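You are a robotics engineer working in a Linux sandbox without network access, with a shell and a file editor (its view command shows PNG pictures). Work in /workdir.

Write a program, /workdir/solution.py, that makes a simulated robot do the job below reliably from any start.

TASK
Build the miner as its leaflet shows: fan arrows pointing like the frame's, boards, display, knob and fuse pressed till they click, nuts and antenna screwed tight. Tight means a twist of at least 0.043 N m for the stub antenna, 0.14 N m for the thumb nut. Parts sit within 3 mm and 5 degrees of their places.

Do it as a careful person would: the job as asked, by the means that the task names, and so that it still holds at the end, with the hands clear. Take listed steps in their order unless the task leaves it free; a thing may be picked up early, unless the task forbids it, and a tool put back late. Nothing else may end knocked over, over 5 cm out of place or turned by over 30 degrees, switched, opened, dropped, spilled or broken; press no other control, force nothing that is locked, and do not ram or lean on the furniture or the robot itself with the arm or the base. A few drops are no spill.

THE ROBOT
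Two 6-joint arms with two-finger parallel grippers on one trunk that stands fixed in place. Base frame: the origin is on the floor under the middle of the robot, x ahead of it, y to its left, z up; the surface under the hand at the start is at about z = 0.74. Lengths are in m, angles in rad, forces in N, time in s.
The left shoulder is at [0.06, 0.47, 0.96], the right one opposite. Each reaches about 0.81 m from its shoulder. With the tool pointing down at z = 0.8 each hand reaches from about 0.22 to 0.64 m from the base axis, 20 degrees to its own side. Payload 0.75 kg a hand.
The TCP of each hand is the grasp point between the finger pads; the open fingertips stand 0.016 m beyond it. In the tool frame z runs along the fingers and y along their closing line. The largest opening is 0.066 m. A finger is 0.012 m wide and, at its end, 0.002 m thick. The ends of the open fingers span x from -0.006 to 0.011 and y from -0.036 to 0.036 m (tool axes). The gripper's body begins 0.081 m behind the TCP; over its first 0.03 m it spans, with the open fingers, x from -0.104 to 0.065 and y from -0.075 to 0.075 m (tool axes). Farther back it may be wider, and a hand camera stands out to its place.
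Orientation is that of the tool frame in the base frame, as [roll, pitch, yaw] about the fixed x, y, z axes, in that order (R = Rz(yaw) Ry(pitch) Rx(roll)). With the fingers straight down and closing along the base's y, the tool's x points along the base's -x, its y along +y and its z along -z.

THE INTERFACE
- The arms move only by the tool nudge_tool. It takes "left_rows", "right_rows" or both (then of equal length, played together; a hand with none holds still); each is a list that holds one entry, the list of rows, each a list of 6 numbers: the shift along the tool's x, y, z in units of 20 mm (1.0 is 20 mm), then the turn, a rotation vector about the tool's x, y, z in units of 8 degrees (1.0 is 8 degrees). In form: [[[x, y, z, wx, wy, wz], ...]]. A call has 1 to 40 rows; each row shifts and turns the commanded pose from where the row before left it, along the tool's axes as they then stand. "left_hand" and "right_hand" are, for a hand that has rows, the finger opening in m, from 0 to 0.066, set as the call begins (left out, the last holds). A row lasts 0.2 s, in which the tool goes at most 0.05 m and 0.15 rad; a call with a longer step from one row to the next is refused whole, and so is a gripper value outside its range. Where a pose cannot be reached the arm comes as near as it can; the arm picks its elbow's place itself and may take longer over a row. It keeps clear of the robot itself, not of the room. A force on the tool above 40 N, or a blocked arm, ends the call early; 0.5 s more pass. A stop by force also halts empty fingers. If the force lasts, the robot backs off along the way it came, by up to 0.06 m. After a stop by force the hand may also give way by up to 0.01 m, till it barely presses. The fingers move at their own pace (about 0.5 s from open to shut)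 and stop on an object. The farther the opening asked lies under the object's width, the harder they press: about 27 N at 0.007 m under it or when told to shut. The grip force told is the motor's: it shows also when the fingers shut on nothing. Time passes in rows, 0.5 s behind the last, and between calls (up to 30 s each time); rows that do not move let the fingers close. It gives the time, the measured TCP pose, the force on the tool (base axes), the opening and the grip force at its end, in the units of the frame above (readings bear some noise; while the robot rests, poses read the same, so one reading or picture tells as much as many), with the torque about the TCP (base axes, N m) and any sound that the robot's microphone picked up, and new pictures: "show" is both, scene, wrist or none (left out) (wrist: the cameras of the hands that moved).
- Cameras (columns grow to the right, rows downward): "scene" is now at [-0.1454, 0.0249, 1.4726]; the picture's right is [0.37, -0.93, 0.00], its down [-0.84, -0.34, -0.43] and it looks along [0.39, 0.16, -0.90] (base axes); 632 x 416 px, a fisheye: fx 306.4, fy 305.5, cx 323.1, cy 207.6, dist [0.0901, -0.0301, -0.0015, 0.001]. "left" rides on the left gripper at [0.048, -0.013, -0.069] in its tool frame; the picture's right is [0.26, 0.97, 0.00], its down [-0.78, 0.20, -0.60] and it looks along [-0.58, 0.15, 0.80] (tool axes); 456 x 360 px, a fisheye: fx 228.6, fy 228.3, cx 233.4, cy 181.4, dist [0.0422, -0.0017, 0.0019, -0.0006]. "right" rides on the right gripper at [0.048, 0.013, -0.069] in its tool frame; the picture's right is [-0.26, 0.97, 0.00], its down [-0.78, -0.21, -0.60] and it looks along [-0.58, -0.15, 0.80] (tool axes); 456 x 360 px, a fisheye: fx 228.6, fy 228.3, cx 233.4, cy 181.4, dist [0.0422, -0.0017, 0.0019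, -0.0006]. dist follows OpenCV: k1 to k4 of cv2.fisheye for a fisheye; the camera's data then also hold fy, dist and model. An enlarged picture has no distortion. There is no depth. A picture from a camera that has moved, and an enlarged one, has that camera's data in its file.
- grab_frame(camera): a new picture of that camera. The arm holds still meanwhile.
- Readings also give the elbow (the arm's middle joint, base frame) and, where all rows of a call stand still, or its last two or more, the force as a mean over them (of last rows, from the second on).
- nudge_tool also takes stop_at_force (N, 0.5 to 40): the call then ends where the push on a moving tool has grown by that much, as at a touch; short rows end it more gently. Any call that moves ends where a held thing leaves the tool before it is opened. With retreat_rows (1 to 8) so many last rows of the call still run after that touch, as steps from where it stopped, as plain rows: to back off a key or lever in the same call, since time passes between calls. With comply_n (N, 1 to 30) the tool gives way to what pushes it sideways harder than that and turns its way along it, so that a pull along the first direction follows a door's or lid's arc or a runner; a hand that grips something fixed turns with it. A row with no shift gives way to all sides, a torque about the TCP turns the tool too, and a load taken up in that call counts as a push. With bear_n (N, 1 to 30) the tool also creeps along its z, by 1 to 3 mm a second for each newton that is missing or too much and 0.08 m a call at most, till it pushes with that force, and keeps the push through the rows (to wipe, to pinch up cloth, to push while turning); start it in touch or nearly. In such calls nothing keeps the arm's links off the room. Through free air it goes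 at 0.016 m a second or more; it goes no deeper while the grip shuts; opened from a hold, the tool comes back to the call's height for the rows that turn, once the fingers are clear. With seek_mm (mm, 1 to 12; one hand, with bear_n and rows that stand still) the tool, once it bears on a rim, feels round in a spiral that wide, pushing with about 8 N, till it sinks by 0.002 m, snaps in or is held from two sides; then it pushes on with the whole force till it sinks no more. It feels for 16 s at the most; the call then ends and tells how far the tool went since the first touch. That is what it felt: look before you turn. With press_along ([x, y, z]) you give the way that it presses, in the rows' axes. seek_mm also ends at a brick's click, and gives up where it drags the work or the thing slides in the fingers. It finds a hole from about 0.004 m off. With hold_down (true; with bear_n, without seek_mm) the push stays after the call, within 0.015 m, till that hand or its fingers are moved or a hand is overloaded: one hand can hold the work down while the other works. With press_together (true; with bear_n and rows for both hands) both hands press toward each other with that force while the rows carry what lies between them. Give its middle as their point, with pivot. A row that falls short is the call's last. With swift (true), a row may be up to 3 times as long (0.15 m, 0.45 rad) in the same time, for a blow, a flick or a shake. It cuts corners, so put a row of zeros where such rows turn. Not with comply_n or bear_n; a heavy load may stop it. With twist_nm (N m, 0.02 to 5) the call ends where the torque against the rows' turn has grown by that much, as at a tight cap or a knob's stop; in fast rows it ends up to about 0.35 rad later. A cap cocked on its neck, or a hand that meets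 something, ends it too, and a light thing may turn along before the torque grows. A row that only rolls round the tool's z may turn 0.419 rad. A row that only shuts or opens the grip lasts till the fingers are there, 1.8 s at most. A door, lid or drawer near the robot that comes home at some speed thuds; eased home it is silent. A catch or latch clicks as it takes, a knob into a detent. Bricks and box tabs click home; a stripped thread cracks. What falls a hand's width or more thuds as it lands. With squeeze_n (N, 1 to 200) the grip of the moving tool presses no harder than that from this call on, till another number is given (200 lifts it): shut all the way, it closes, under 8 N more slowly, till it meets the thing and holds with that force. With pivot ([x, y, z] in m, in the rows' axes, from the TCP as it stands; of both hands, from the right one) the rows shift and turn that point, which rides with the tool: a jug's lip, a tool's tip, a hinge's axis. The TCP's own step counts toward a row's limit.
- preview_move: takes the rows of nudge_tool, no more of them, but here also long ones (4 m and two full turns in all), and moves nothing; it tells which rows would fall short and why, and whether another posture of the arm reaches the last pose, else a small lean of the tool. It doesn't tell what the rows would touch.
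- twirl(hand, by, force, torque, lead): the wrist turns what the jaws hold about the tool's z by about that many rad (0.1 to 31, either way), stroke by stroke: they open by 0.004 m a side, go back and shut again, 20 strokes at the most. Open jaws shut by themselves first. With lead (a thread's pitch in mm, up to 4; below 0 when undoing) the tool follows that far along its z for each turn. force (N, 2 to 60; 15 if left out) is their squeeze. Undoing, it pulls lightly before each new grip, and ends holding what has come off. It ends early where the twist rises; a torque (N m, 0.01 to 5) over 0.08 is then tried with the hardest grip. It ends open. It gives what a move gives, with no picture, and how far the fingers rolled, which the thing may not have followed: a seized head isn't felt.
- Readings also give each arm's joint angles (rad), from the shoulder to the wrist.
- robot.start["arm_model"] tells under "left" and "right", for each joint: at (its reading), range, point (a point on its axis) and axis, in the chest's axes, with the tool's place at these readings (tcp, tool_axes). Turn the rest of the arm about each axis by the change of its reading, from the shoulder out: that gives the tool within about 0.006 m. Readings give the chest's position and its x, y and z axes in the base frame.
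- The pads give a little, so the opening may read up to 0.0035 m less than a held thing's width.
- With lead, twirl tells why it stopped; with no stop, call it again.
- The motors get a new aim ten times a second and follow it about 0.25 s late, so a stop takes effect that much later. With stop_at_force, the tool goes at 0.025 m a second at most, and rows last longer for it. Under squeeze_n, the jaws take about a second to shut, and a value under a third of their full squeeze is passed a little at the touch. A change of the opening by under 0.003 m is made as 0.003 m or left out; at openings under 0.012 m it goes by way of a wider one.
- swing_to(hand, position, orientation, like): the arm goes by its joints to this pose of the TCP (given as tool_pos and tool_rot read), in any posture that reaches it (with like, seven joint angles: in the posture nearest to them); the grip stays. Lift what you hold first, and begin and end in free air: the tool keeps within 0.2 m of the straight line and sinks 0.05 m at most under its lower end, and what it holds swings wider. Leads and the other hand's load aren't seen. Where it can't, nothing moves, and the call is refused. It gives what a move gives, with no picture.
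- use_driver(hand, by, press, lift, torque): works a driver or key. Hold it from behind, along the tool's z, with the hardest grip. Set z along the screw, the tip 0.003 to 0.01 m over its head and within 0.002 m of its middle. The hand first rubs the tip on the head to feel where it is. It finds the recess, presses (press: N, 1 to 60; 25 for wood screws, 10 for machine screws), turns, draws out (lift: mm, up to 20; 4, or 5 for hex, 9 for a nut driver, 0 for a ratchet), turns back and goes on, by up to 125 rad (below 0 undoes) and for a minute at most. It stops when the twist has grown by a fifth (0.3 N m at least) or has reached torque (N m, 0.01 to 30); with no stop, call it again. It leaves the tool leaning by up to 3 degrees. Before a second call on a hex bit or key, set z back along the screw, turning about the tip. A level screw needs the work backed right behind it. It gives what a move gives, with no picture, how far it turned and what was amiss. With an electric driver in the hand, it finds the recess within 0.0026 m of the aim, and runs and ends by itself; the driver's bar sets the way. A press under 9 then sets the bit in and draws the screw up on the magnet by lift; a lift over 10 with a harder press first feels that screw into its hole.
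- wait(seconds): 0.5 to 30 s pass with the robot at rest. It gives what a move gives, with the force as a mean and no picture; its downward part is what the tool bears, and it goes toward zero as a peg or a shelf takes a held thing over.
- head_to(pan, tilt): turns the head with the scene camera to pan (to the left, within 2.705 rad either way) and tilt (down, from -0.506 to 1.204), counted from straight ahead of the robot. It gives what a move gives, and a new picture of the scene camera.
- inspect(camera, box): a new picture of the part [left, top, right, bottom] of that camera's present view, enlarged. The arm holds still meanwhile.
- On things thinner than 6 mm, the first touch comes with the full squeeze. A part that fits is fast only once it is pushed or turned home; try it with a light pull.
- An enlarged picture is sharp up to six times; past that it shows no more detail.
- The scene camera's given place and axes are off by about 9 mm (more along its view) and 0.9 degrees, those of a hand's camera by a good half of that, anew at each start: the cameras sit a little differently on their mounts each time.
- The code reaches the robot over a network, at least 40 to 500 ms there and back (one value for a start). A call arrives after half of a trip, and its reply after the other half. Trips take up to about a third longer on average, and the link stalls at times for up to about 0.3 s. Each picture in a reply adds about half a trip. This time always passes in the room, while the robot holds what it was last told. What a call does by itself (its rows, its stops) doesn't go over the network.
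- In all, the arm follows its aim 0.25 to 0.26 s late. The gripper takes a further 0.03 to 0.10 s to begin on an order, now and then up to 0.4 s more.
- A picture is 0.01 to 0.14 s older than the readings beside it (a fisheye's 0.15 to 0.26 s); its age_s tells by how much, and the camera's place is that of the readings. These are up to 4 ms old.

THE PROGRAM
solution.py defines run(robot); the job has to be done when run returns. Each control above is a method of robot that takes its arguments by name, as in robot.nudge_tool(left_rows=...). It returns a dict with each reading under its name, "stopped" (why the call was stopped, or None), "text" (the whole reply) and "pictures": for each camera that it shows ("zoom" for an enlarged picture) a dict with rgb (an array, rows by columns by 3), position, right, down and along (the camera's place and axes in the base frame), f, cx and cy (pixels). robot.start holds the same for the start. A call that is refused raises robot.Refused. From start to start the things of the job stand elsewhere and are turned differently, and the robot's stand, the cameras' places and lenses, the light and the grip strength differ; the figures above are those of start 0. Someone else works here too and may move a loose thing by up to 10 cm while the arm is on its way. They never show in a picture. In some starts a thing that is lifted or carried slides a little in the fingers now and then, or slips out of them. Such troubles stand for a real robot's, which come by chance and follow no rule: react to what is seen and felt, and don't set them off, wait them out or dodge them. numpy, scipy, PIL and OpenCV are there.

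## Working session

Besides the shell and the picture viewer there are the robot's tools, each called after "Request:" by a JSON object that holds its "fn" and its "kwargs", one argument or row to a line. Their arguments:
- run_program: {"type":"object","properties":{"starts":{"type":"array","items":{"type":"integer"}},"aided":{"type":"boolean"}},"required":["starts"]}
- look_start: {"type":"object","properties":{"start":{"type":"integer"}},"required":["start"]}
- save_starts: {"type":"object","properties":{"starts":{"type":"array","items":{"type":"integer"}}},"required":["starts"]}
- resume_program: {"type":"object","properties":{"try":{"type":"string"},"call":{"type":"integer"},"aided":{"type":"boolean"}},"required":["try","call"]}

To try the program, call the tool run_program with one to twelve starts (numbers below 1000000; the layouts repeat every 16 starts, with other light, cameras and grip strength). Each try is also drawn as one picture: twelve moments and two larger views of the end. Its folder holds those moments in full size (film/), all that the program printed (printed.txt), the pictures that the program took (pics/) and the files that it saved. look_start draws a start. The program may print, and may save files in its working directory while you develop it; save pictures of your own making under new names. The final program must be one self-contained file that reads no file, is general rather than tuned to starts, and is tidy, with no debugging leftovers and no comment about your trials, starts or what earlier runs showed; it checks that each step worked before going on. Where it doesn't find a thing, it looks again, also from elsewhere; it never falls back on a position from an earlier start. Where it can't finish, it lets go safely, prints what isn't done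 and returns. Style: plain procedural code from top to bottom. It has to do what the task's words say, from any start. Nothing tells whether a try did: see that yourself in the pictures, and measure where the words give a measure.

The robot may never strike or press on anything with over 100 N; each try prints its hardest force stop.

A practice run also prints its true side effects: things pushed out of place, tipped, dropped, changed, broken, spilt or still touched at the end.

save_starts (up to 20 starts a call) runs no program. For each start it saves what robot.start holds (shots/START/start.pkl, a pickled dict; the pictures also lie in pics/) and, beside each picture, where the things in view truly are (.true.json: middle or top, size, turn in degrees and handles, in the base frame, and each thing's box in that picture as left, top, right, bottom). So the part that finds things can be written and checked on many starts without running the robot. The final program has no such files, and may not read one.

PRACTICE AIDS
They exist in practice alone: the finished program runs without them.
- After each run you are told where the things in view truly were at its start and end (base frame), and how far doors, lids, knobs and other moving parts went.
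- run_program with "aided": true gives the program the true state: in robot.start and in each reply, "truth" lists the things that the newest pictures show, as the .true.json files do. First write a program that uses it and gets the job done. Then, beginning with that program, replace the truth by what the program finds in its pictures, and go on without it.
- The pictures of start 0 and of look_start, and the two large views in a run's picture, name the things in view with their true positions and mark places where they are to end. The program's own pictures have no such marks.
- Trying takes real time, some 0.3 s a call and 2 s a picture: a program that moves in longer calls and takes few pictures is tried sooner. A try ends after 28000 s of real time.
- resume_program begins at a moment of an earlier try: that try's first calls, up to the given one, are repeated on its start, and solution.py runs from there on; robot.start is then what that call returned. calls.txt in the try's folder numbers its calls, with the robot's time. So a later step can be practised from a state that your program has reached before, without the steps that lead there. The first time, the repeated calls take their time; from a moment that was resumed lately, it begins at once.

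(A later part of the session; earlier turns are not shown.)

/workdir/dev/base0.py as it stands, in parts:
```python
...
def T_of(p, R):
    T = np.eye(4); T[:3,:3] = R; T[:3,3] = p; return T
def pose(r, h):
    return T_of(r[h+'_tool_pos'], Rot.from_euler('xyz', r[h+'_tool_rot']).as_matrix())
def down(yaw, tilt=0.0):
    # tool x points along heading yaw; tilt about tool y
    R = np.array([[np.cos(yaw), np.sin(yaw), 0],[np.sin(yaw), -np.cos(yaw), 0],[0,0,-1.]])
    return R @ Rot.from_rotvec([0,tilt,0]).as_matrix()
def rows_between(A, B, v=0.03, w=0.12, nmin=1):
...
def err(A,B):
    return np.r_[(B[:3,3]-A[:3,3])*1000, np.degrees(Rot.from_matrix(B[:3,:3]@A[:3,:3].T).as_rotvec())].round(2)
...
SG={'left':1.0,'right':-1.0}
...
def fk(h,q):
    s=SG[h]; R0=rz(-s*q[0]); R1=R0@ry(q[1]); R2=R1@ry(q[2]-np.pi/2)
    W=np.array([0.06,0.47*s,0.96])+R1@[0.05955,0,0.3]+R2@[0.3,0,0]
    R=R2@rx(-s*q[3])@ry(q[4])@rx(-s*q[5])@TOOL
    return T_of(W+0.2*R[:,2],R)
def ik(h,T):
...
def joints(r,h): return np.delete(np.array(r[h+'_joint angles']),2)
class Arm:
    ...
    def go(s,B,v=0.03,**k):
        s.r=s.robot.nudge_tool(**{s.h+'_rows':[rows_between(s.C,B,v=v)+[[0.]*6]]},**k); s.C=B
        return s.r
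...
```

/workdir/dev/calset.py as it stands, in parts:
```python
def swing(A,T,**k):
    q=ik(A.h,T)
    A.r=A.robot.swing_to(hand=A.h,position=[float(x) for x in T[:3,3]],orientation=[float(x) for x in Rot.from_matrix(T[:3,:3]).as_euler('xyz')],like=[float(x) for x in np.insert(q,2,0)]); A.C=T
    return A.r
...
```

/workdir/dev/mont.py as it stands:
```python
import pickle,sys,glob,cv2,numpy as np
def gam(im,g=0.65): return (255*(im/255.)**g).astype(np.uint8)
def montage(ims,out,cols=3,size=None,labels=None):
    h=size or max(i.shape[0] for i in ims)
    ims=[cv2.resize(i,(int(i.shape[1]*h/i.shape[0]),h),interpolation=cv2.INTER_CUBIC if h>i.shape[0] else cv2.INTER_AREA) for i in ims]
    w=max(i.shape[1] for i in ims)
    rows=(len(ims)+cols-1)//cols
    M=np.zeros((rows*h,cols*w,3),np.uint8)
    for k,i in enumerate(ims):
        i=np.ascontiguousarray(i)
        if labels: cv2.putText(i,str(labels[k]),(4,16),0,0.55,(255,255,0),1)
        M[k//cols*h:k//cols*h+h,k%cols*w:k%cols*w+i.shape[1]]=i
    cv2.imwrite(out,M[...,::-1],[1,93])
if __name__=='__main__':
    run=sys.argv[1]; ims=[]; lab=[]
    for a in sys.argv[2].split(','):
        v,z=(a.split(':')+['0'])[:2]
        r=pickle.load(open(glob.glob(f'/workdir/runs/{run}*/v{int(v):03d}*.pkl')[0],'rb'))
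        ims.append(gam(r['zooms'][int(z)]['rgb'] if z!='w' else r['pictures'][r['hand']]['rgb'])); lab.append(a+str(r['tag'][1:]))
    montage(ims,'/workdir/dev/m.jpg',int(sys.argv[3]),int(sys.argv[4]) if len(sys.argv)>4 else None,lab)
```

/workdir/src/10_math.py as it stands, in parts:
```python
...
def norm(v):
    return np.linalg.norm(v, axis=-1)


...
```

```bash
cd /workdir && pr -3 -t -w 130 runs/014_start0/log.txt
```

```text
a  -0.7	 -0.8  -4.9 -0.01  0.66 -0.26	   c  -1.7   0.1 -13.0 -0.02  1.58 -0.10      e	 -1.6  -0.1 -13.3 -0.02	 1.58  0.01
a  -0.9	 -0.7  -4.9 -0.07  0.75 -0.27	   c  -2.2  -0.1 -13.1 -0.04  1.51 -0.04      e	 -1.6	0.2 -13.1 -0.10	 1.47  0.02
a  -0.7	 -0.6  -5.5 -0.07  0.75 -0.27	   c  -2.1  -0.2 -13.4 -0.04  1.51 -0.04      e	 -1.4  -0.1 -12.5 -0.04	 1.38  0.02
a  -0.8	 -0.6  -5.5 -0.07  0.75 -0.27	   c  -2.0  -0.1 -12.6 -0.08  1.34 -0.04      e	 -1.5	0.1 -11.6 -0.04	 1.38  0.02
a  -1.1	 -0.4  -5.5 -0.07  0.75 -0.27	   c  -2.2  -0.1 -12.1 -0.03  1.24 -0.04      e	 -1.4	0.2 -10.2 -0.03	 1.24  0.02
a  -1.3	 -0.4  -5.3 -0.07  0.75 -0.27	   c  -1.4   0.0 -11.3 -0.01  0.99 -0.04      e	 -2.2	0.0 -11.6 -0.04	 1.38  0.02
a  -1.3	 -0.5  -6.1 -0.08  0.88 -0.27	   c  -0.9  -0.0  -9.9 -0.08  0.88 -0.04      e	 -2.2  -0.1 -10.2 -0.03	 1.24  0.02
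a  -1.6	 -0.4  -7.4 -0.14  0.98 -0.27	   c  -1.4   0.0  -9.9 -0.08  0.88 -0.04      e	 -2.0	0.0  -9.8  0.03	 1.15  0.02
a  -1.7	 -0.4  -7.1 -0.14  0.98 -0.15	   c  -1.5  -0.2 -10.5 -0.08  0.88 -0.04      e	 -1.9	0.2  -8.6 -0.04	 1.04  0.02
a  -1.6	 -0.3  -6.8 -0.14  0.98 -0.15	   c  -2.1  -0.0 -11.2 -0.08  0.88 -0.04      e	 -1.5  -0.0  -7.7  0.02	 0.94  0.02
a  -1.7	 -0.4  -6.4 -0.14  0.98 -0.15	   c  -1.5   0.2 -10.1 -0.01  0.66 -0.04      e	 -1.2  -0.1  -6.2 -0.02	 0.78  0.02
a  -1.1	 -0.4  -6.2 -0.07  0.75 -0.15	   c  -1.4   0.0 -10.2 -0.02  0.78 -0.04      e	 -2.1	0.1  -7.0  0.02	 0.94  0.08
a  -1.0	 -0.2  -6.2 -0.13  0.86 -0.15	   c  -1.2  -0.1 -10.9 -0.01  0.66 -0.04      e	 -1.8	0.1  -6.2 -0.02	 0.78  0.08
a  -1.4	 -0.2  -7.0 -0.08  0.88 -0.15	   c  -1.6   0.1 -10.7 -0.02  0.78 -0.04      e	 -1.3	0.2  -5.5 -0.04	 0.70  0.02
a  -2.2	 -0.3  -8.0 -0.11  0.93 -0.15	   c  -1.4  -0.1 -10.8 -0.04  0.70 -0.04      e	 -2.0	0.2  -6.0  0.04	 0.69  0.02
a  -2.3	 -0.4  -7.7 -0.01  0.99 -0.15	   c  -1.8   0.1 -12.1 -0.02  0.78  0.08      e	 -1.7	0.2  -4.9 -0.01	 0.66  0.08
b  -1.2	 -0.2  -7.6 -0.04  1.04 -0.15	   d  -1.4  -0.1 -12.7 -0.04  1.51 -0.04      f	 -1.4	0.2 -13.8  0.01	 1.53  0.01
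b  -1.2	 -0.3  -7.5 -0.08  1.01 -0.15	   d  -1.5  -0.0 -12.2 -0.04  1.51 -0.04      f	 -1.3	0.2 -13.0 -0.05	 1.50  0.02
b  -1.9	 -0.3  -8.4 -0.04  1.04 -0.15	   d  -1.6  -0.4 -11.9	0.01  1.40 -0.04      f	 -1.5  -0.0 -12.0 -0.04	 1.38  0.07
b  -1.2	  0.0  -7.2  0.03  0.81 -0.15	   d  -1.3  -0.0 -11.2 -0.03  1.24 -0.04      f	 -1.3	0.2 -11.4 -0.03	 1.25  0.07
b  -1.7	 -0.1  -7.2 -0.08  0.88 -0.15	   d  -1.4   0.0 -10.6 -0.03  1.24  0.02      f	 -2.4	0.1 -12.5 -0.04	 1.38  0.07
b  -1.1	 -0.1  -5.5 -0.01  0.66 -0.15	   d  -1.2  -0.2  -9.4	0.03  1.15  0.02      f	 -2.5	0.1 -11.7 -0.04	 1.38  0.07
b  -1.3	 -0.2  -5.7 -0.01  0.66 -0.15	   d  -2.1  -0.2 -10.5 -0.03  1.25  0.07      f	 -1.9	0.1  -9.8 -0.03	 1.25  0.07
b  -1.2	 -0.2  -6.2 -0.02  0.78 -0.15	   d  -2.0   0.2  -9.2	0.01  1.20  0.02      f	 -2.1	0.1  -9.6  0.01	 1.20  0.02
b  -0.7	 -0.2  -5.2 -0.04  0.70 -0.15	   d  -1.5  -0.0  -8.4	0.02  0.94  0.02      f	 -1.7	0.0  -8.3 -0.04	 1.04  0.02
b  -0.7	 -0.2  -5.6 -0.04  0.70 -0.15	   d  -1.1   0.3  -7.5 -0.02  0.78  0.08      f	 -0.9	0.1  -6.7 -0.05	 0.83  0.08
b  -0.7	 -0.2  -5.6 -0.01  0.66 -0.04	   d  -0.6   0.1  -5.9	0.04  0.69  0.08      f	 -1.6	0.1  -6.9 -0.08	 0.88  0.02
b  -1.3	  0.1  -4.8 -0.01  0.66 -0.04	   d  -1.7   0.3  -6.7 -0.08  0.88  0.02      f	 -1.1	0.1  -5.3 -0.04	 0.70  0.08
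b  -1.3	  0.1  -4.7 -0.01  0.66 -0.04	   d  -1.7   0.3  -5.9 -0.02  0.78  0.02      f	 -1.7	0.1  -6.0 -0.02	 0.78  0.02
b  -1.8	 -0.1  -5.6 -0.02  0.91 -0.09	   d  -1.5   0.3  -6.4 -0.06  0.63  0.02      f	 -1.1	0.2  -5.3 -0.01	 0.66  0.08
b  -1.1	 -0.1  -4.1  0.02  0.61 -0.04	   d  -1.3   0.3  -5.8 -0.06  0.63  0.02      f	 -1.5	0.1  -4.8 -0.01	 0.66  0.08
b  -1.4	  0.0  -4.4  0.02  0.61 -0.04	   d  -2.0   0.2  -6.2 -0.02  0.78  0.02      f	 -1.9	0.1  -6.0  0.03	 0.81  0.02
```

```bash
cd /workdir && cat dev/base0.py dev/calset.py - > solution.py <<'EOF'
def run(robot):
    L,R=Arm(robot,'left'),Arm(robot,'right'); rng=np.random.default_rng(0)
    swing(R,T_of([0.27,-0.56,1.10],down(np.pi)))
    A=L; P=np.array([0.33,0.02,0.93]); log=open('log.txt','w')
    u=np.array([0.27,-0.45,0]); u/=np.linalg.norm(u); B=np.array([u,np.cross([0,0,1],u),[0,0,1]])
    T0=T_of(P,down(np.pi-0.5)); swing(A,T0); q0=ik('left',T0); W=np.radians([0.25,0.8,0.35,0.3,0.3,0.4])
    def path(qs):
        rows=[]
        for q in qs: T=fk('left',q); rows+=rows_between(A.C,T); A.C=T
        return robot.nudge_tool(left_rows=[rows])
    alt=lambda a:[x*(-1)**i for i,x in enumerate(a)]
    schemes={'none':[0,0],'dec12':alt(np.linspace(2.5,0,12)),'dec24':alt(np.linspace(2.5,0,24)),'tiny12':alt([0.1]*11+[0]),'tiny30':alt([0.1]*29+[0]),'mid16':alt([1]*15+[0]),'slow24':list(np.repeat(alt(np.linspace(2,0,12)),2)),'big16':alt(np.linspace(5,0,16))}
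    for name,d in schemes.items():
        E=[]
        for i in range(12):
            q=q0+np.radians(rng.normal(0,0.5,6)); qa=q+np.radians(rng.choice([-1.5,1.5],6))
            r=path([qa,qa]+[qa+(q-qa)*t for t in (.25,.5,.75,1)]+[q+W*x for x in d]); T=fk('left',q)
            e=err(T@T_of([0,0,.05],np.eye(3)),pose(r,'left')@T_of([0,0,.05],np.eye(3))); E.append(np.r_[B@e[:3],B@e[3:]])
        print(name,np.mean(E,0).round(2),np.std(E,0).round(2))
EOF
```

```text
(no output)
```

Request:
{"fn": "run_program", "kwargs": {
  "starts": [0]
}}

```text
start 0: the program crashed; ended at 505 s after 87 calls; force stops 0; side effects: none; picture: runs/015_start0/film.png
truly, at the start (base frame, m): miner frame middle [0.415, 0.1, 0.786], turned -90.0 degrees; case fan middle [0.554, 0.406, 0.77], turned -65.0 degrees; case fan middle [0.279, 0.442, 0.77], turned -6.0 degrees; fan guard middle [0.402, 0.287, 0.78], turned -96.0 degrees; fan guard middle [0.43, 0.285, 0.78], turned -96.0 degrees; copper bus bar middle [0.508, -0.003, 0.744], turned 111.0 degrees; copper bus bar middle [0.516, 0.052, 0.744], turned -116.0 degrees; side panel middle [0.457, 0.282, 0.784], turned -96.0 degrees; side panel middle [0.485, 0.279, 0.784], turned -96.0 degrees; top deck middle [0.47, -0.131, 0.766], turned -95.0 degrees; hash board middle [0.213, 0.251, 0.78], turned -103.0 degrees; hash board middle [0.248, 0.243, 0.78], turned -103.0 degrees; hash board middle [0.283, 0.235, 0.78], turned -103.0 degrees; thumb nut middle [0.458, -0.375, 0.746], turned -81.0 degrees; thumb nut middle [0.565, -0.134, 0.746], turned 134.0 degrees; control board middle [0.36, -0.132, 0.748], turned 22.0 degrees
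truly, at the end (base frame, m): miner frame middle [0.415, 0.1, 0.786], turned -90.0 degrees; case fan middle [0.554, 0.406, 0.77], turned -65.0 degrees; case fan middle [0.279, 0.442, 0.77], turned -6.0 degrees; fan guard middle [0.402, 0.287, 0.78], turned -96.0 degrees; fan guard middle [0.43, 0.285, 0.78], turned -96.0 degrees; copper bus bar middle [0.508, -0.003, 0.744], turned 111.0 degrees; copper bus bar middle [0.516, 0.052, 0.744], turned -116.0 degrees; side panel middle [0.457, 0.282, 0.784], turned -96.0 degrees; side panel middle [0.485, 0.279, 0.784], turned -96.0 degrees; top deck middle [0.47, -0.131, 0.766], turned -95.0 degrees; hash board middle [0.213, 0.251, 0.78], turned -103.0 degrees; hash board middle [0.248, 0.243, 0.78], turned -103.0 degrees; hash board middle [0.283, 0.235, 0.78], turned -103.0 degrees; thumb nut middle [0.458, -0.375, 0.746], turned -81.0 degrees; control board middle [0.36, -0.132, 0.748], turned 22.0 degrees; display module middle [0.61, -0.321, 0.744], turned 60.0 degrees
none [ -5.82  -0.63 -17.61   0.03   2.2    0.03] [2.64 2.07 6.34 0.15 0.83 0.37]
dec12 [ -5.52  -0.18 -15.04   0.02   1.8    0.01] [1.08 0.88 1.45 0.06 0.25 0.12]
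dec24 [ -5.48  -0.33 -13.15  -0.03   1.86  -0.09] [1.28 0.56 1.34 0.09 0.26 0.06]
tiny12 [ -5.37  -0.63 -13.54  -0.18   1.81  -0.05] [1.53 1.43 5.2  0.13 0.63 0.36]
tiny30 [ -5.8   -0.21 -11.41  -0.1    1.5    0.08] [1.48 1.69 3.73 0.12 0.45 0.27]
mid16 [ -8.2    0.18 -13.17  -0.04   1.86  -0.06] [0.95 0.49 3.24 0.07 0.33 0.09]
slow24 [ -8.65   0.7  -11.67   0.01   1.71  -0.11] [1.   0.54 1.29 0.07 0.21 0.09]
Traceback (most recent call last):
  File "solution.py", line 135, in run
    r=path([qa,qa]+[qa+(q-qa)*t for t in (.25,.5,.75,1)]+[q+W*x for x in d]); T=fk('left',q)
  File "solution.py", line 128, in path
    return robot.nudge_tool(left_rows=[rows])
           ~~~~~~~~~~~~~~~~^^^^^^^^^^^^^^^^^^
Refused: the rows must be a list of 1 to 40 entries
```

```bash
cd /workdir && cat dev/base0.py dev/calset.py - > solution.py <<'EOF'
import itertools
def jac(h,q,tip):
    T=fk(h,q)@tip; return np.array([ (lambda U:np.r_[U[:3,3]-T[:3,3],Rot.from_matrix(U[:3,:3]@T[:3,:3].T).as_rotvec()])(fk(h,q+1e-4*np.eye(6)[j])@tip)/1e-4 for j in range(6)]).T
def run(robot):
    L,R=Arm(robot,'left'),Arm(robot,'right'); rng=np.random.default_rng(0); log=open('log.txt','w')
    tip=T_of([0,0,.06],np.eye(3))
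    swing(R,T_of([0.27,-0.56,1.10],down(np.pi)))
    PLAY=np.radians([0.2,0.75,0.25,0.2,0.15,0.25]); NOISE=np.radians([0.06,0.08,0.1,0.14,0.2,0.14])
    SUB=np.array(list(itertools.product((0,1),repeat=6)),bool)
    for A,P in ((L,[0.33,0.02,0.93]),(R,[0.33,-0.1,0.9])):
      h=A.h; T0=T_of(P,down(np.pi-0.5*SG[h])); swing(A,T0); q0=ik(h,T0); cmd=q0.copy(); q=ik(h,pose(A.r,h)); bias=cmd-q
      def move(dq,speed):
        nonlocal cmd,q,bias
        s=np.sign(dq); a=q+bias+s*PLAY; b=a+dq
        n=int(np.clip(np.ceil(np.abs(dq).max()/speed),1,30)); rows=[]
        for x in [a]+[a+(b-a)*(i+1)/n for i in range(n)]:
            T=fk(h,x); rows+=rows_between(A.C,T); A.C=T
        r=robot.nudge_tool(**{h+'_rows':[rows]}); q1=ik(h,pose(r,h)); cmd=b
        bias=bias+np.where(s!=0,0.5*(b-q1-s*PLAY-bias),0); q=q1
      for speed in (0.002,0.005,0.012):
        N=[];D=[]
        for i in range(8):
            qt=q0+np.radians(rng.normal(0,1.0,6)); G=fk(h,qt)@tip; J=jac(h,qt,tip); Wt=np.array([1/.3,1/.3,1/1.0]+[1000/5.]*3)*np.array([1000]*3+[1]*3); 
            move(qt-q,0.01)
            for it in range(10):
                e=err(fk(h,q)@tip,G); print(h,speed,i,it,e,file=log)
                ev=np.r_[e[:3]/1000,np.radians(e[3:])]*Wt
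                if np.hypot(*e[:2])<0.4 and abs(e[2])<1.5 and np.abs(e[3:]).max()<0.4: break
                best=None; JW=J*Wt[:,None]
                for S in SUB[1:]:
                    x=np.linalg.lstsq(JW[:,S],ev,rcond=None)[0]; c=((JW[:,S]@x-ev)**2).sum()+((JW[:,S]*NOISE[S])**2).sum()
                    if best is None or c<best[0]: dq=np.zeros(6); dq[S]=x; best=(c,dq)
                print('     ',np.degrees(best[1]).round(2),end=' ',file=log); qa=q; move(best[1],speed); print(np.degrees(q-qa).round(2),file=log)
            N.append(it)
            G2=G.copy(); G2[2,3]-=0.005; dq=np.linalg.solve(J,[0,0,-0.005,0,0,0]); dq[np.abs(dq)<np.radians(0.05)]=0; move(dq,speed); D.append(err(fk(h,q)@tip,G2))
        print(h,speed,N,np.mean(D,0).round(2),np.std(D,0).round(2))
      swing(A,T_of([0.27,0.56*SG[h],1.10],down(np.pi)))
    log.close()
EOF
```

```text
(no output)
```

Request:
{"fn": "run_program", "kwargs": {
  "starts": [0]
}}

```text
start 0: the program ran to its end; ended at 729 s after 489 calls; force stops 0; side effects: none; picture: runs/016_start0/film.png
truly, at the start (base frame, m): miner frame middle [0.415, 0.1, 0.786], turned -90.0 degrees; case fan middle [0.554, 0.406, 0.77], turned -65.0 degrees; case fan middle [0.279, 0.442, 0.77], turned -6.0 degrees; fan guard middle [0.402, 0.287, 0.78], turned -96.0 degrees; fan guard middle [0.43, 0.285, 0.78], turned -96.0 degrees; copper bus bar middle [0.508, -0.003, 0.744], turned 111.0 degrees; copper bus bar middle [0.516, 0.052, 0.744], turned -116.0 degrees; side panel middle [0.457, 0.282, 0.784], turned -96.0 degrees; side panel middle [0.485, 0.279, 0.784], turned -96.0 degrees; top deck middle [0.47, -0.131, 0.766], turned -95.0 degrees; hash board middle [0.213, 0.251, 0.78],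 turned -103.0 degrees; hash board middle [0.248, 0.243, 0.78], turned -103.0 degrees; hash board middle [0.283, 0.235, 0.78], turned -103.0 degrees; thumb nut middle [0.458, -0.375, 0.746], turned -81.0 degrees; thumb nut middle [0.565, -0.134, 0.746], turned 134.0 degrees; control board middle [0.36, -0.132, 0.748], turned 22.0 degrees
truly, at the end (base frame, m): miner frame middle [0.415, 0.1, 0.786], turned -90.0 degrees; case fan middle [0.554, 0.406, 0.77], turned -65.0 degrees; case fan middle [0.279, 0.442, 0.77], turned -6.0 degrees; fan guard middle [0.402, 0.287, 0.78], turned -96.0 degrees; fan guard middle [0.43, 0.285, 0.78], turned -96.0 degrees; copper bus bar middle [0.508, -0.003, 0.744], turned 111.0 degrees; copper bus bar middle [0.516, 0.052, 0.744], turned -116.0 degrees; side panel middle [0.457, 0.282, 0.784], turned -96.0 degrees; side panel middle [0.485, 0.279, 0.784], turned -96.0 degrees; top deck middle [0.47, -0.131, 0.766], turned -95.0 degrees; hash board middle [0.213, 0.251, 0.78], turned -103.0 degrees; hash board middle [0.248, 0.243, 0.78], turned -103.0 degrees; hash board middle [0.283, 0.235, 0.78], turned -103.0 degrees; thumb nut middle [0.458, -0.375, 0.746], turned -81.0 degrees; control board middle [0.36, -0.132, 0.748], turned 22.0 degrees; display module middle [0.61, -0.321, 0.744], turned 60.0 degrees
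left 0.002 [9, 5, 4, 9, 9, 0, 9, 9] [-0.48  1.31 -1.88 -0.04  0.02 -0.06] [0.65 0.96 0.86 0.5  0.31 0.12]
left 0.005 [2, 9, 9, 9, 9, 9, 9, 9] [-1.06  0.68 -0.8   0.11  0.4  -0.01] [0.79 1.42 2.05 0.45 0.32 0.09]
left 0.012 [7, 5, 9, 3, 5, 9, 9, 4] [-0.64  1.17 -1.69  0.16  0.16 -0.02] [0.57 0.81 1.32 0.26 0.15 0.06]
right 0.002 [9, 9, 9, 8, 9, 9, 9, 9] [-0.74 -0.68 -1.1   0.12 -0.07 -0.03] [0.96 1.26 1.17 0.43 0.3  0.05]
right 0.005 [9, 9, 5, 2, 9, 0, 9, 9] [-0.69 -1.49 -1.36 -0.45  0.12 -0.01] [0.63 0.33 1.45 0.43 0.25 0.08]
right 0.012 [7, 9, 9, 9, 9, 3, 9, 9] [-0.9  -1.39 -1.35 -0.37  0.04  0.12] [0.78 1.29 1.27 0.25 0.25 0.09]
```

```bash
cd /workdir && sed -n 1,70p runs/016_start0/log.txt
```

```text
left 0.002 0 0 [-2.68 -0.37  2.38 -0.56  0.21 -0.29]
      [ 0.   -0.49  0.35  0.55  0.   -0.36] [-0.01 -0.05 -0.    0.55  0.19 -0.19]
left 0.002 0 1 [-0.21  0.2   1.88 -0.4  -0.34 -0.17]
      [ 0.   -0.15  0.    0.    0.   -0.17] [ 0.03 -0.   -0.23 -0.04  0.39 -0.03]
left 0.002 0 2 [ 0.14 -0.26  0.68 -0.56 -0.38 -0.12]
      [ 0.   -0.16  0.    0.    0.    0.  ] [-0.01 -0.02 -0.03  0.03  0.11 -0.02]
left 0.002 0 3 [ 0.29 -0.49  0.28 -0.58 -0.43 -0.12]
      [ 0.   -0.17  0.    0.    0.    0.  ] [ 0.02  0.04 -0.14 -0.04  0.26  0.02]
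left 0.002 0 4 [ 0.54 -0.95 -0.13 -0.74 -0.48 -0.11]
      [ 0.    0.   -0.22  0.    0.    0.  ] [ 0.01 -0.29 -0.07 -0.07 -0.2  -0.04]
left 0.002 0 5 [-0.52  0.42 -3.12 -0.29 -0.13 -0.06]
      [0.   0.29 0.   0.   0.   0.  ] [-0.02  0.25 -0.12 -0.   -0.13 -0.02]
left 0.002 0 6 [-1.12  1.02 -1.42 -0.29 -0.13 -0.06]
      [0.   0.   0.26 0.   0.   0.  ] [-0.    0.03  0.02  0.07 -0.29  0.05]
left 0.002 0 7 [-1.49  2.17 -1.02 -0.05 -0.07 -0.12]
      [ 0.   -0.27  0.58  0.    0.    0.  ] [-0.01 -0.47  0.75  0.01 -0.49 -0.02]
left 0.002 0 8 [-1.09  1.36 -1.42  0.13  0.03 -0.12]
      [0.   0.   0.32 0.   0.   0.  ] [ 0.02 -0.1   0.14  0.12 -0.18  0.07]
left 0.002 0 9 [-0.56  1.95 -1.62  0.31 -0.   -0.18]
      [ 0.    0.    0.37  0.    0.   -0.18] [ 0.01  0.06 -0.1  -0.04  0.2   0.07]
left 0.002 1 0 [ 1.08 -2.98  2.61 -0.45 -0.32  0.09]
      [ 0.    0.   -0.59  0.    0.    0.  ] [ 0.05 -0.04 -0.69  0.08  0.28 -0.03]
left 0.002 1 1 [ 0.62 -0.54 -1.29 -0.03 -0.17  0.15]
      [ 0.    0.26 -0.24  0.    0.    0.15] [-0.03  0.52 -0.4  -0.05  0.25  0.04]
left 0.002 1 2 [ 0.15 -0.7   1.41 -0.37 -0.3   0.09]
      [ 0.   -0.24  0.    0.    0.    0.  ] [-0.01 -0.16 -0.16  0.02  0.24 -0.02]
left 0.002 1 3 [ 0.13 -0.71 -0.89 -0.3  -0.28  0.09]
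      [ 0.    0.16 -0.19  0.    0.    0.  ] [-0.02  0.21 -0.07  0.19 -0.05  0.01]
left 0.002 1 4 [ 0.55 -0.2   0.72 -0.28 -0.48  0.04]
      [ 0.   -0.16  0.    0.    0.    0.  ] [ 0.05 -0.04 -0.25 -0.16  0.25  0.  ]
left 0.002 1 5 [ 0.18 -0.14 -0.99 -0.32 -0.33  0.09]
left 0.002 2 0 [-1.17  2.06 -2.19  0.39  0.27  0.09]
      [0.   0.   0.47 0.   0.   0.  ] [-0.02 -0.1   0.6  -0.1   0.35  0.  ]
left 0.002 2 1 [ 0.73 -2.05  0.14 -0.38 -0.11  0.07]
      [ 0.    0.26 -0.5   0.    0.    0.  ] [ 0.01  0.4  -0.45 -0.11  0.11 -0.09]
left 0.002 2 2 [-0.23 -1.26  1.44 -0.49 -0.06  0.18]
      [ 0.09  0.   -0.2   0.    0.    0.29] [ 0.03  0.11 -0.47 -0.03  0.31  0.02]
left 0.002 2 3 [-0.58 -0.54  0.04 -0.46 -0.01  0.18]
      [0.08 0.   0.   0.   0.   0.28] [ 0.11 -0.11  0.21 -0.03 -0.22  0.63]
left 0.002 2 4 [ 0.13  0.05  0.14 -0.36  0.07 -0.33]
left 0.002 3 0 [-0.46 -1.62 -0.26 -0.06 -0.3  -0.14]
      [ 0.13  0.18 -0.29  0.    0.    0.  ] [ 0.12  0.3  -0.15 -0.25  0.33  0.04]
left 0.002 3 1 [ 0.17 -2.69  1.74 -0.6  -0.33 -0.02]
      [ 0.13  0.   -0.46  0.    0.    0.  ] [ 0.06 -0.05 -0.35 -0.1   0.12 -0.04]
left 0.002 3 2 [-0.46 -1.5  -0.45 -0.42 -0.11  0.09]
      [ 0.13  0.16 -0.26  0.    0.    0.21] [ 0.14  0.07 -0.1  -0.28 -0.01  0.23]
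left 0.002 3 3 [-0.63 -1.12 -0.25 -0.54  0.15  0.04]
      [ 0.    0.   -0.12  0.25  0.    0.  ] [ 0.02  0.03 -0.06  0.29  0.06 -0.01]
left 0.002 3 4 [ 0.64 -0.4  -0.35 -0.42 -0.11  0.04]
      [ 0.    0.   -0.12  0.    0.    0.  ] [ 0.02 -0.01 -0.06 -0.03  0.02  0.03]
left 0.002 3 5 [ 0.59 -0.17 -0.75 -0.39 -0.06  0.04]
      [0.   0.   0.   0.   0.   0.03] [-0.02  0.01 -0.09 -0.1   0.14 -0.12]
left 0.002 3 6 [ 0.13 -0.67 -1.15 -0.49 -0.    0.15]
      [ 0.    0.18 -0.19  0.    0.    0.  ] [-0.01  0.03 -0.02 -0.21 -0.02  0.01]
left 0.002 3 7 [-0.86 -1.07 -0.95 -0.59  0.18  0.15]
      [0.   0.   0.   0.29 0.   0.  ] [ 0.04 -0.   -0.19  0.18  0.15  0.02]
left 0.002 3 8 [-0.02 -0.25 -1.95 -0.46  0.05  0.15]
      [0.   0.   0.   0.   0.   0.14] [ 0.    0.03 -0.09 -0.13  0.07  0.31]
left 0.002 3 9 [-0.53 -0.42 -2.15 -0.54  0.15 -0.13]
      [0.07 0.1  0.   0.   0.   0.  ] [ 0.06  0.25 -0.01  0.03  0.15  0.06]
left 0.002 4 0 [-0.32 -0.66  0.37 -0.28  0.04  0.04]
      [ 0.06 -0.11  0.    0.    0.    0.  ] [ 0.02 -0.3   0.1   0.01 -0.01  0.01]
left 0.002 4 1 [-0.11 -0.57 -1.83 -0.1   0.14  0.04]
      [ 0.    0.28 -0.17  0.    0.    0.  ] [ 0.06  0.08 -0.17  0.09 -0.09 -0.06]
left 0.002 4 2 [ 0.17  0.95 -2.04  0.11  0.15  0.16]
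      [-0.07  0.27  0.    0.    0.    0.  ] [ 0.01  0.31  0.25 -0.02 -0.02  0.14]
left 0.002 4 3 [ 1.04 -0.45  2.17 -0.37 -0.11  0.04]
      [-0.07 -0.32  0.    0.    0.    0.  ] [-0.03  0.12 -0.33  0.02  0.46 -0.09]
left 0.002 4 4 [ 1.19 -1.07  1.58 -0.58 -0.25  0.09]
      [ 0.    0.   -0.31  0.    0.    0.  ] [-0.01 -0.01 -0.47  0.05  0.12  0.03]
```

```bash
cd /workdir && cat dev/base0.py dev/calset.py - > solution.py <<'EOF'
def run(robot):
    L,R=Arm(robot,'left'),Arm(robot,'right'); log=open('log.txt','w')
    swing(R,T_of([0.27,-0.56,1.10],down(np.pi)))
    A=L; P=[0.33,0.02,0.9]
    T=T_of(P,down(np.pi+SG[A.h]*-0.5)); q0=ik(A.h,T)
    for j in (4,2,0,3,1):
        swing(A,T)
        for d in [-3,-0.5]+list(np.arange(-0.4,0.95,0.1))+list(np.arange(0.8,-0.35-(j==1),-0.1-0.1*(j==1))):
            q=q0.copy(); q[j]+=np.radians(d); r=A.go(fk('left',q))
            a=np.degrees(joints(r,'left')-q0); b=np.degrees(ik('left',pose(r,'left'))-q0)
            print(j,'%5.2f'%d,'|',' '.join('%5.2f'%x for x in a[:5]),'|','%5.2f'%b[j],file=log)
    log.close()
EOF
```

```text
(no output)
```

Request:
{"fn": "run_program", "kwargs": {
  "starts": [0]
}}

```text
start 0: the program ran to its end; ended at 175 s after 145 calls; force stops 0; side effects: none; picture: runs/017_start0/film.png
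truly, at the start (base frame, m): miner frame middle [0.415, 0.1, 0.786], turned -90.0 degrees; case fan middle [0.554, 0.406, 0.77], turned -65.0 degrees; case fan middle [0.279, 0.442, 0.77], turned -6.0 degrees; fan guard middle [0.402, 0.287, 0.78], turned -96.0 degrees; fan guard middle [0.43, 0.285, 0.78], turned -96.0 degrees; copper bus bar middle [0.508, -0.003, 0.744], turned 111.0 degrees; copper bus bar middle [0.516, 0.052, 0.744], turned -116.0 degrees; side panel middle [0.457, 0.282, 0.784], turned -96.0 degrees; side panel middle [0.485, 0.279, 0.784], turned -96.0 degrees; top deck middle [0.47, -0.131, 0.766], turned -95.0 degrees; hash board middle [0.213, 0.251, 0.78], turned -103.0 degrees; hash board middle [0.248, 0.243, 0.78], turned -103.0 degrees; hash board middle [0.283, 0.235, 0.78], turned -103.0 degrees; thumb nut middle [0.458, -0.375, 0.746], turned -81.0 degrees; thumb nut middle [0.565, -0.134, 0.746], turned 134.0 degrees; control board middle [0.36, -0.132, 0.748], turned 22.0 degrees
truly, at the end (base frame, m): miner frame middle [0.415, 0.1, 0.786], turned -90.0 degrees; case fan middle [0.554, 0.406, 0.77], turned -65.0 degrees; case fan middle [0.279, 0.442, 0.77], turned -6.0 degrees; fan guard middle [0.402, 0.287, 0.78], turned -96.0 degrees; fan guard middle [0.43, 0.285, 0.78], turned -96.0 degrees; copper bus bar middle [0.508, -0.003, 0.744], turned 111.0 degrees; copper bus bar middle [0.516, 0.052, 0.744], turned -116.0 degrees; side panel middle [0.457, 0.282, 0.784], turned -96.0 degrees; side panel middle [0.485, 0.279, 0.784], turned -96.0 degrees; top deck middle [0.47, -0.131, 0.766], turned -95.0 degrees; hash board middle [0.213, 0.251, 0.78], turned -103.0 degrees; hash board middle [0.248, 0.243, 0.78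], turned -103.0 degrees; hash board middle [0.283, 0.235, 0.78], turned -103.0 degrees; thumb nut middle [0.458, -0.375, 0.746], turned -81.0 degrees; control board middle [0.36, -0.132, 0.748], turned 22.0 degrees; display module middle [0.61, -0.321, 0.744], turned 60.0 degrees
```

```bash
cd /workdir && pr -3 -t -w 150 runs/017_start0/log.txt
```

```text
4 -3.00 |  0.15	 0.81  0.69  0.00 -2.56 | -2.63	  2  0.50 | -0.02  0.98	 0.86  0.00  0.02 |  0.94   3  0.30 | -0.02  1.10  0.69	 0.11 -0.27 |  0.09
4 -0.50 |  0.15	 0.81  0.69  0.00 -0.84 | -0.85	  2  0.40 |  0.04  0.98	 0.86  0.00  0.13 |  0.97   3  0.40 | -0.02  1.10  0.69	 0.17 -0.27 |  0.12
4 -0.40 |  0.15	 0.81  0.69  0.11 -0.67 | -0.60	  2  0.30 |  0.04  1.10	 0.86  0.00  0.13 |  0.90   3  0.50 | -0.02  1.10  0.69	 0.40 -0.15 |  0.34
4 -0.30 |  0.04	 0.81  0.69  0.11 -0.55 | -0.64	  2  0.20 |  0.04  1.10	 0.86  0.00  0.36 |  0.85   3  0.60 | -0.02  1.10  0.69	 0.40 -0.15 |  0.34
4 -0.20 |  0.04	 0.81  0.69  0.17 -0.38 | -0.42	  2  0.10 |  0.04  1.10	 0.40  0.00  0.65 |  0.32   3  0.70 | -0.02  1.10  0.69	 0.57 -0.04 |  0.56
4 -0.10 |  0.04	 0.81  0.69  0.17 -0.27 | -0.40	  2  0.00 |  0.04  1.10	 0.28  0.17  0.25 |  0.19   3  0.80 | -0.02  1.10  0.57	 0.57  0.02 |  0.58
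4 -0.00 |  0.04	 0.81  0.69  0.17 -0.27 | -0.16	  2 -0.10 |  0.04  1.10	 0.28  0.11  0.36 |  0.35   3  0.90 | -0.02  1.10  0.57	 0.80  0.13 |  0.64
4  0.10 |  0.04	 0.81  0.69 -0.11  0.02 |  0.10	  2 -0.20 |  0.04  1.10	 0.28  0.11  0.42 |  0.25   3  0.80 | -0.02  1.10  0.57	 0.80  0.13 |  0.74
4  0.20 |  0.04	 0.81  0.69 -0.11  0.02 |  0.08	  2 -0.30 |  0.04  1.10	 0.28  0.00 -0.15 |  0.20   3  0.70 | -0.02  1.10  0.57	 0.80  0.13 |  0.74
4  0.30 |  0.04	 0.81  0.57  0.00  0.53 |  0.61	  0 -3.00 | -3.06  1.21	 0.28 -0.11 -0.04 | -3.00   3  0.60 | -0.02  1.10  0.57	 0.80  0.13 |  0.74
4  0.40 |  0.04	 0.81  0.57  0.00  0.53 |  0.50	  0 -0.50 | -0.65  1.10	 0.46  0.17 -0.27 | -0.68   3  0.50 | -0.02  1.10  0.57	 0.57  0.25 |  0.59
4  0.50 |  0.04	 0.87  0.57  0.00  0.53 |  0.51	  0 -0.40 | -0.65  1.10	 0.46  0.17 -0.27 | -0.68   3  0.40 | -0.02  1.10  0.46	 0.57  0.36 |  0.55
4  0.60 |  0.04	 0.87  0.57  0.00  0.42 |  0.45	  0 -0.30 | -0.65  1.10	 0.57  0.17 -0.27 | -0.66   3  0.30 | -0.02  1.10  0.46	 0.57  0.36 |  0.65
4  0.70 |  0.04	 0.87  0.57  0.11  0.82 |  0.90	  0 -0.20 | -0.65  1.10	 0.57  0.17 -0.27 | -0.62   3  0.20 | -0.02  1.10  0.46	 0.57  0.36 |  0.65
4  0.80 |  0.04	 0.87  0.57  0.11  0.82 |  0.90	  0 -0.10 | -0.31  1.10	 0.57  0.11 -0.27 | -0.36   3  0.10 | -0.02  1.10  0.40	 0.57  0.36 |  0.59
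4  0.90 |  0.04	 0.87  0.57  0.11  0.82 |  0.89	  0 -0.00 | -0.25  1.10	 0.57  0.11 -0.27 | -0.26   3  0.00 | -0.02  1.10  0.46	 0.00  0.36 | -0.12
4  0.80 |  0.04	 0.87  0.57  0.11  0.82 |  0.88	  0  0.10 | -0.14  1.10	 0.57  0.11 -0.27 | -0.16   3 -0.10 | -0.02  1.10  0.40 -0.11  0.36 | -0.12
4  0.70 |  0.04	 0.87  0.57  0.11  0.94 |  1.06	  0  0.20 |  0.04  1.10	 0.69  0.11 -0.38 |  0.02   3 -0.20 | -0.02  1.10  0.40 -0.11  0.36 | -0.12
4  0.60 |  0.04	 0.87  0.57  0.11  0.94 |  1.07	  0  0.30 |  0.04  1.10	 0.69  0.17 -0.38 |  0.02   3 -0.30 | -0.02  1.10  0.40 -0.11  0.36 | -0.12
4  0.50 |  0.04	 0.87  0.46  0.11  0.94 |  1.10	  0  0.40 |  0.04  1.10	 0.69  0.17 -0.38 |  0.06   1 -3.00 | -0.02 -0.62  0.40	 0.11  0.25 | -0.72
4  0.40 |  0.04	 0.87  0.57  0.11  0.13 |  0.10	  0  0.50 |  0.15  1.10	 0.74  0.17 -0.38 |  0.12   1 -0.50 | -0.02 -0.11  0.40	 0.11 -0.15 | -0.16
4  0.30 |  0.04	 0.87  0.57  0.11  0.13 |  0.10	  0  0.60 |  0.26  1.10	 0.74  0.17 -0.38 |  0.22   1 -0.40 | -0.02  0.06  0.40	 0.11 -0.27 |  0.06
4  0.20 |  0.04	 0.87  0.57  0.11  0.13 |  0.13	  0  0.70 |  0.55  0.98	 0.74  0.11 -0.44 |  0.58   1 -0.30 | -0.02  0.18  0.46	 0.11 -0.27 |  0.09
4  0.10 |  0.04	 0.87  0.57  0.11  0.13 |  0.13	  0  0.80 |  0.55  0.98	 0.74  0.11 -0.44 |  0.59   1 -0.20 | -0.02  0.18  0.57	 0.11 -0.27 |  0.13
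4  0.00 |  0.04	 0.87  0.57  0.11  0.13 |  0.15	  0  0.90 |  0.67  0.98	 0.86  0.11 -0.44 |  0.67   1 -0.10 | -0.02  0.29  0.57	 0.11 -0.27 |  0.26
4 -0.10 |  0.04	 0.98  0.46  0.11  0.36 |  0.22	  0  0.80 |  0.67  0.98	 0.86  0.11 -0.44 |  0.68   1 -0.00 | -0.02  0.58  0.57	 0.11  0.02 |  0.53
4 -0.20 |  0.04	 0.98  0.46  0.00 -0.27 | -0.39	  0  0.70 |  0.67  0.98	 0.74  0.11 -0.44 |  0.69   1  0.10 | -0.02  0.58  0.57	 0.11 -0.04 |  0.55
4 -0.30 |  0.04	 0.98  0.46  0.00 -0.27 | -0.26	  0  0.60 |  0.67  0.98	 0.86  0.11 -0.38 |  0.69   1  0.20 | -0.02  0.58  0.69	 0.11 -0.38 |  0.51
2 -3.00 |  0.04	 0.98 -1.55 -0.11 -0.15 | -1.44	  0  0.50 |  0.67  0.98	 0.86  0.11 -0.44 |  0.68   1  0.30 | -0.02  0.58  0.69	 0.17 -0.38 |  0.57
2 -0.50 |  0.04	 0.98  0.05  0.00 -0.27 |  0.19	  0  0.40 |  0.67  0.98	 0.86  0.11 -0.44 |  0.68   1  0.40 | -0.02  0.87  0.69	 0.17 -0.15 |  0.85
2 -0.40 |  0.04	 0.98  0.05  0.00 -0.27 |  0.17	  0  0.30 |  0.55  0.98	 0.86  0.11 -0.44 |  0.57   1  0.50 | -0.02  0.87  0.69	 0.17 -0.15 |  0.85
2 -0.30 | -0.02	 0.98  0.17  0.00 -0.27 |  0.19	  0  0.20 |  0.26  0.98	 0.86  0.11 -0.27 |  0.30   1  0.60 | -0.02  0.98  0.69	 0.17 -0.27 |  0.95
2 -0.20 | -0.02	 0.98  0.17  0.11  0.02 |  0.29	  0  0.10 |  0.26  0.98	 0.86  0.11 -0.27 |  0.30   1  0.70 | -0.02  1.10  0.69	 0.17 -0.27 |  1.03
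2 -0.10 | -0.02	 0.98  0.28  0.11  0.02 |  0.30	  0  0.00 |  0.26  0.98	 0.86  0.00 -0.27 |  0.30   1  0.80 | -0.02  1.61  0.69	 0.17  0.25 |  1.52
2 -0.00 | -0.02	 0.98  0.40  0.11 -0.15 |  0.41	  0 -0.10 |  0.15  0.98	 0.86  0.00 -0.27 |  0.24   1  0.90 | -0.02  1.61  0.69	 0.17  0.13 |  1.62
2  0.10 | -0.02	 0.98  0.46  0.11 -0.15 |  0.49	  0 -0.20 |  0.15  0.98	 0.74 -0.11 -0.27 |  0.17   1  0.80 | -0.02  1.61  0.69	 0.17  0.13 |  1.64
2  0.20 | -0.02	 0.98  0.46  0.17 -0.04 |  0.44	  0 -0.30 | -0.02  0.98	 0.74 -0.11 -0.27 | -0.09   1  0.60 | -0.02  1.61  0.57	 0.11  0.25 |  1.66
2  0.30 | -0.02	 0.98  0.46  0.17 -0.04 |  0.36	  3 -3.00 | -0.02  0.98	 0.74 -2.69 -0.04 | -2.80   1  0.40 | -0.02  1.61  0.57	 0.00 -0.04 |  1.53
2  0.40 | -0.02	 0.98  0.46  0.17 -0.04 |  0.42	  3 -0.50 | -0.02  0.98	 0.74 -0.57  0.13 | -0.53   1  0.20 | -0.02  1.61  0.57	 0.00  0.25 |  1.59
2  0.50 | -0.02	 0.98  0.69  0.17 -0.15 |  0.57	  3 -0.40 | -0.02  0.98	 0.74 -0.52  0.02 | -0.52   1  0.00 | -0.02  1.61  0.46	 0.00  0.02 |  1.59
2  0.60 | -0.02	 0.98  1.14  0.00 -0.15 |  1.21	  3 -0.30 | -0.02  0.98	 0.69 -0.52 -0.15 | -0.48   1 -0.20 | -0.02  1.61  0.46	 0.00  0.02 |  1.55
2  0.70 | -0.02	 0.98  1.14 -0.11 -0.15 |  1.21	  3 -0.20 | -0.02  0.98	 0.69 -0.29 -0.04 | -0.36   1 -0.40 | -0.02  1.61  0.46	 0.00 -0.04 |  1.56
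2  0.80 | -0.02	 0.98  1.14  0.00  0.13 |  1.20	  3 -0.10 | -0.02  0.98	 0.69 -0.29 -0.04 | -0.37   1 -0.60 | -0.02  1.61  0.46	 0.00  0.13 |  1.57
2  0.90 | -0.02	 0.98  1.09  0.00  0.13 |  1.21	  3 -0.00 | -0.02  1.10	 0.69 -0.29  0.02 | -0.37   1 -0.80 | -0.02  1.21  0.46	 0.00 -0.15 |  1.17
2  0.80 | -0.02	 0.98  1.09  0.00  0.36 |  1.01	  3  0.10 | -0.02  1.10	 0.69 -0.29  0.02 | -0.37   1 -1.00 | -0.02  1.10  0.46	 0.00 -0.04 |  1.07
2  0.70 | -0.02	 0.98  1.09  0.11  0.42 |  0.98	  3  0.20 | -0.02  1.10	 0.69 -0.17  0.02 | -0.18   1 -1.20 | -0.02  0.87  0.46	 0.00  0.02 |  0.81
2  0.60 | -0.02	 0.98  0.97  0.11  0.53 |  0.90
```

```bash
cd /workdir
python3 dev/mont.py 008 31:0,33:0,34:0,35:0,38:0,39:0 3 600
```

```text
(no output)
```

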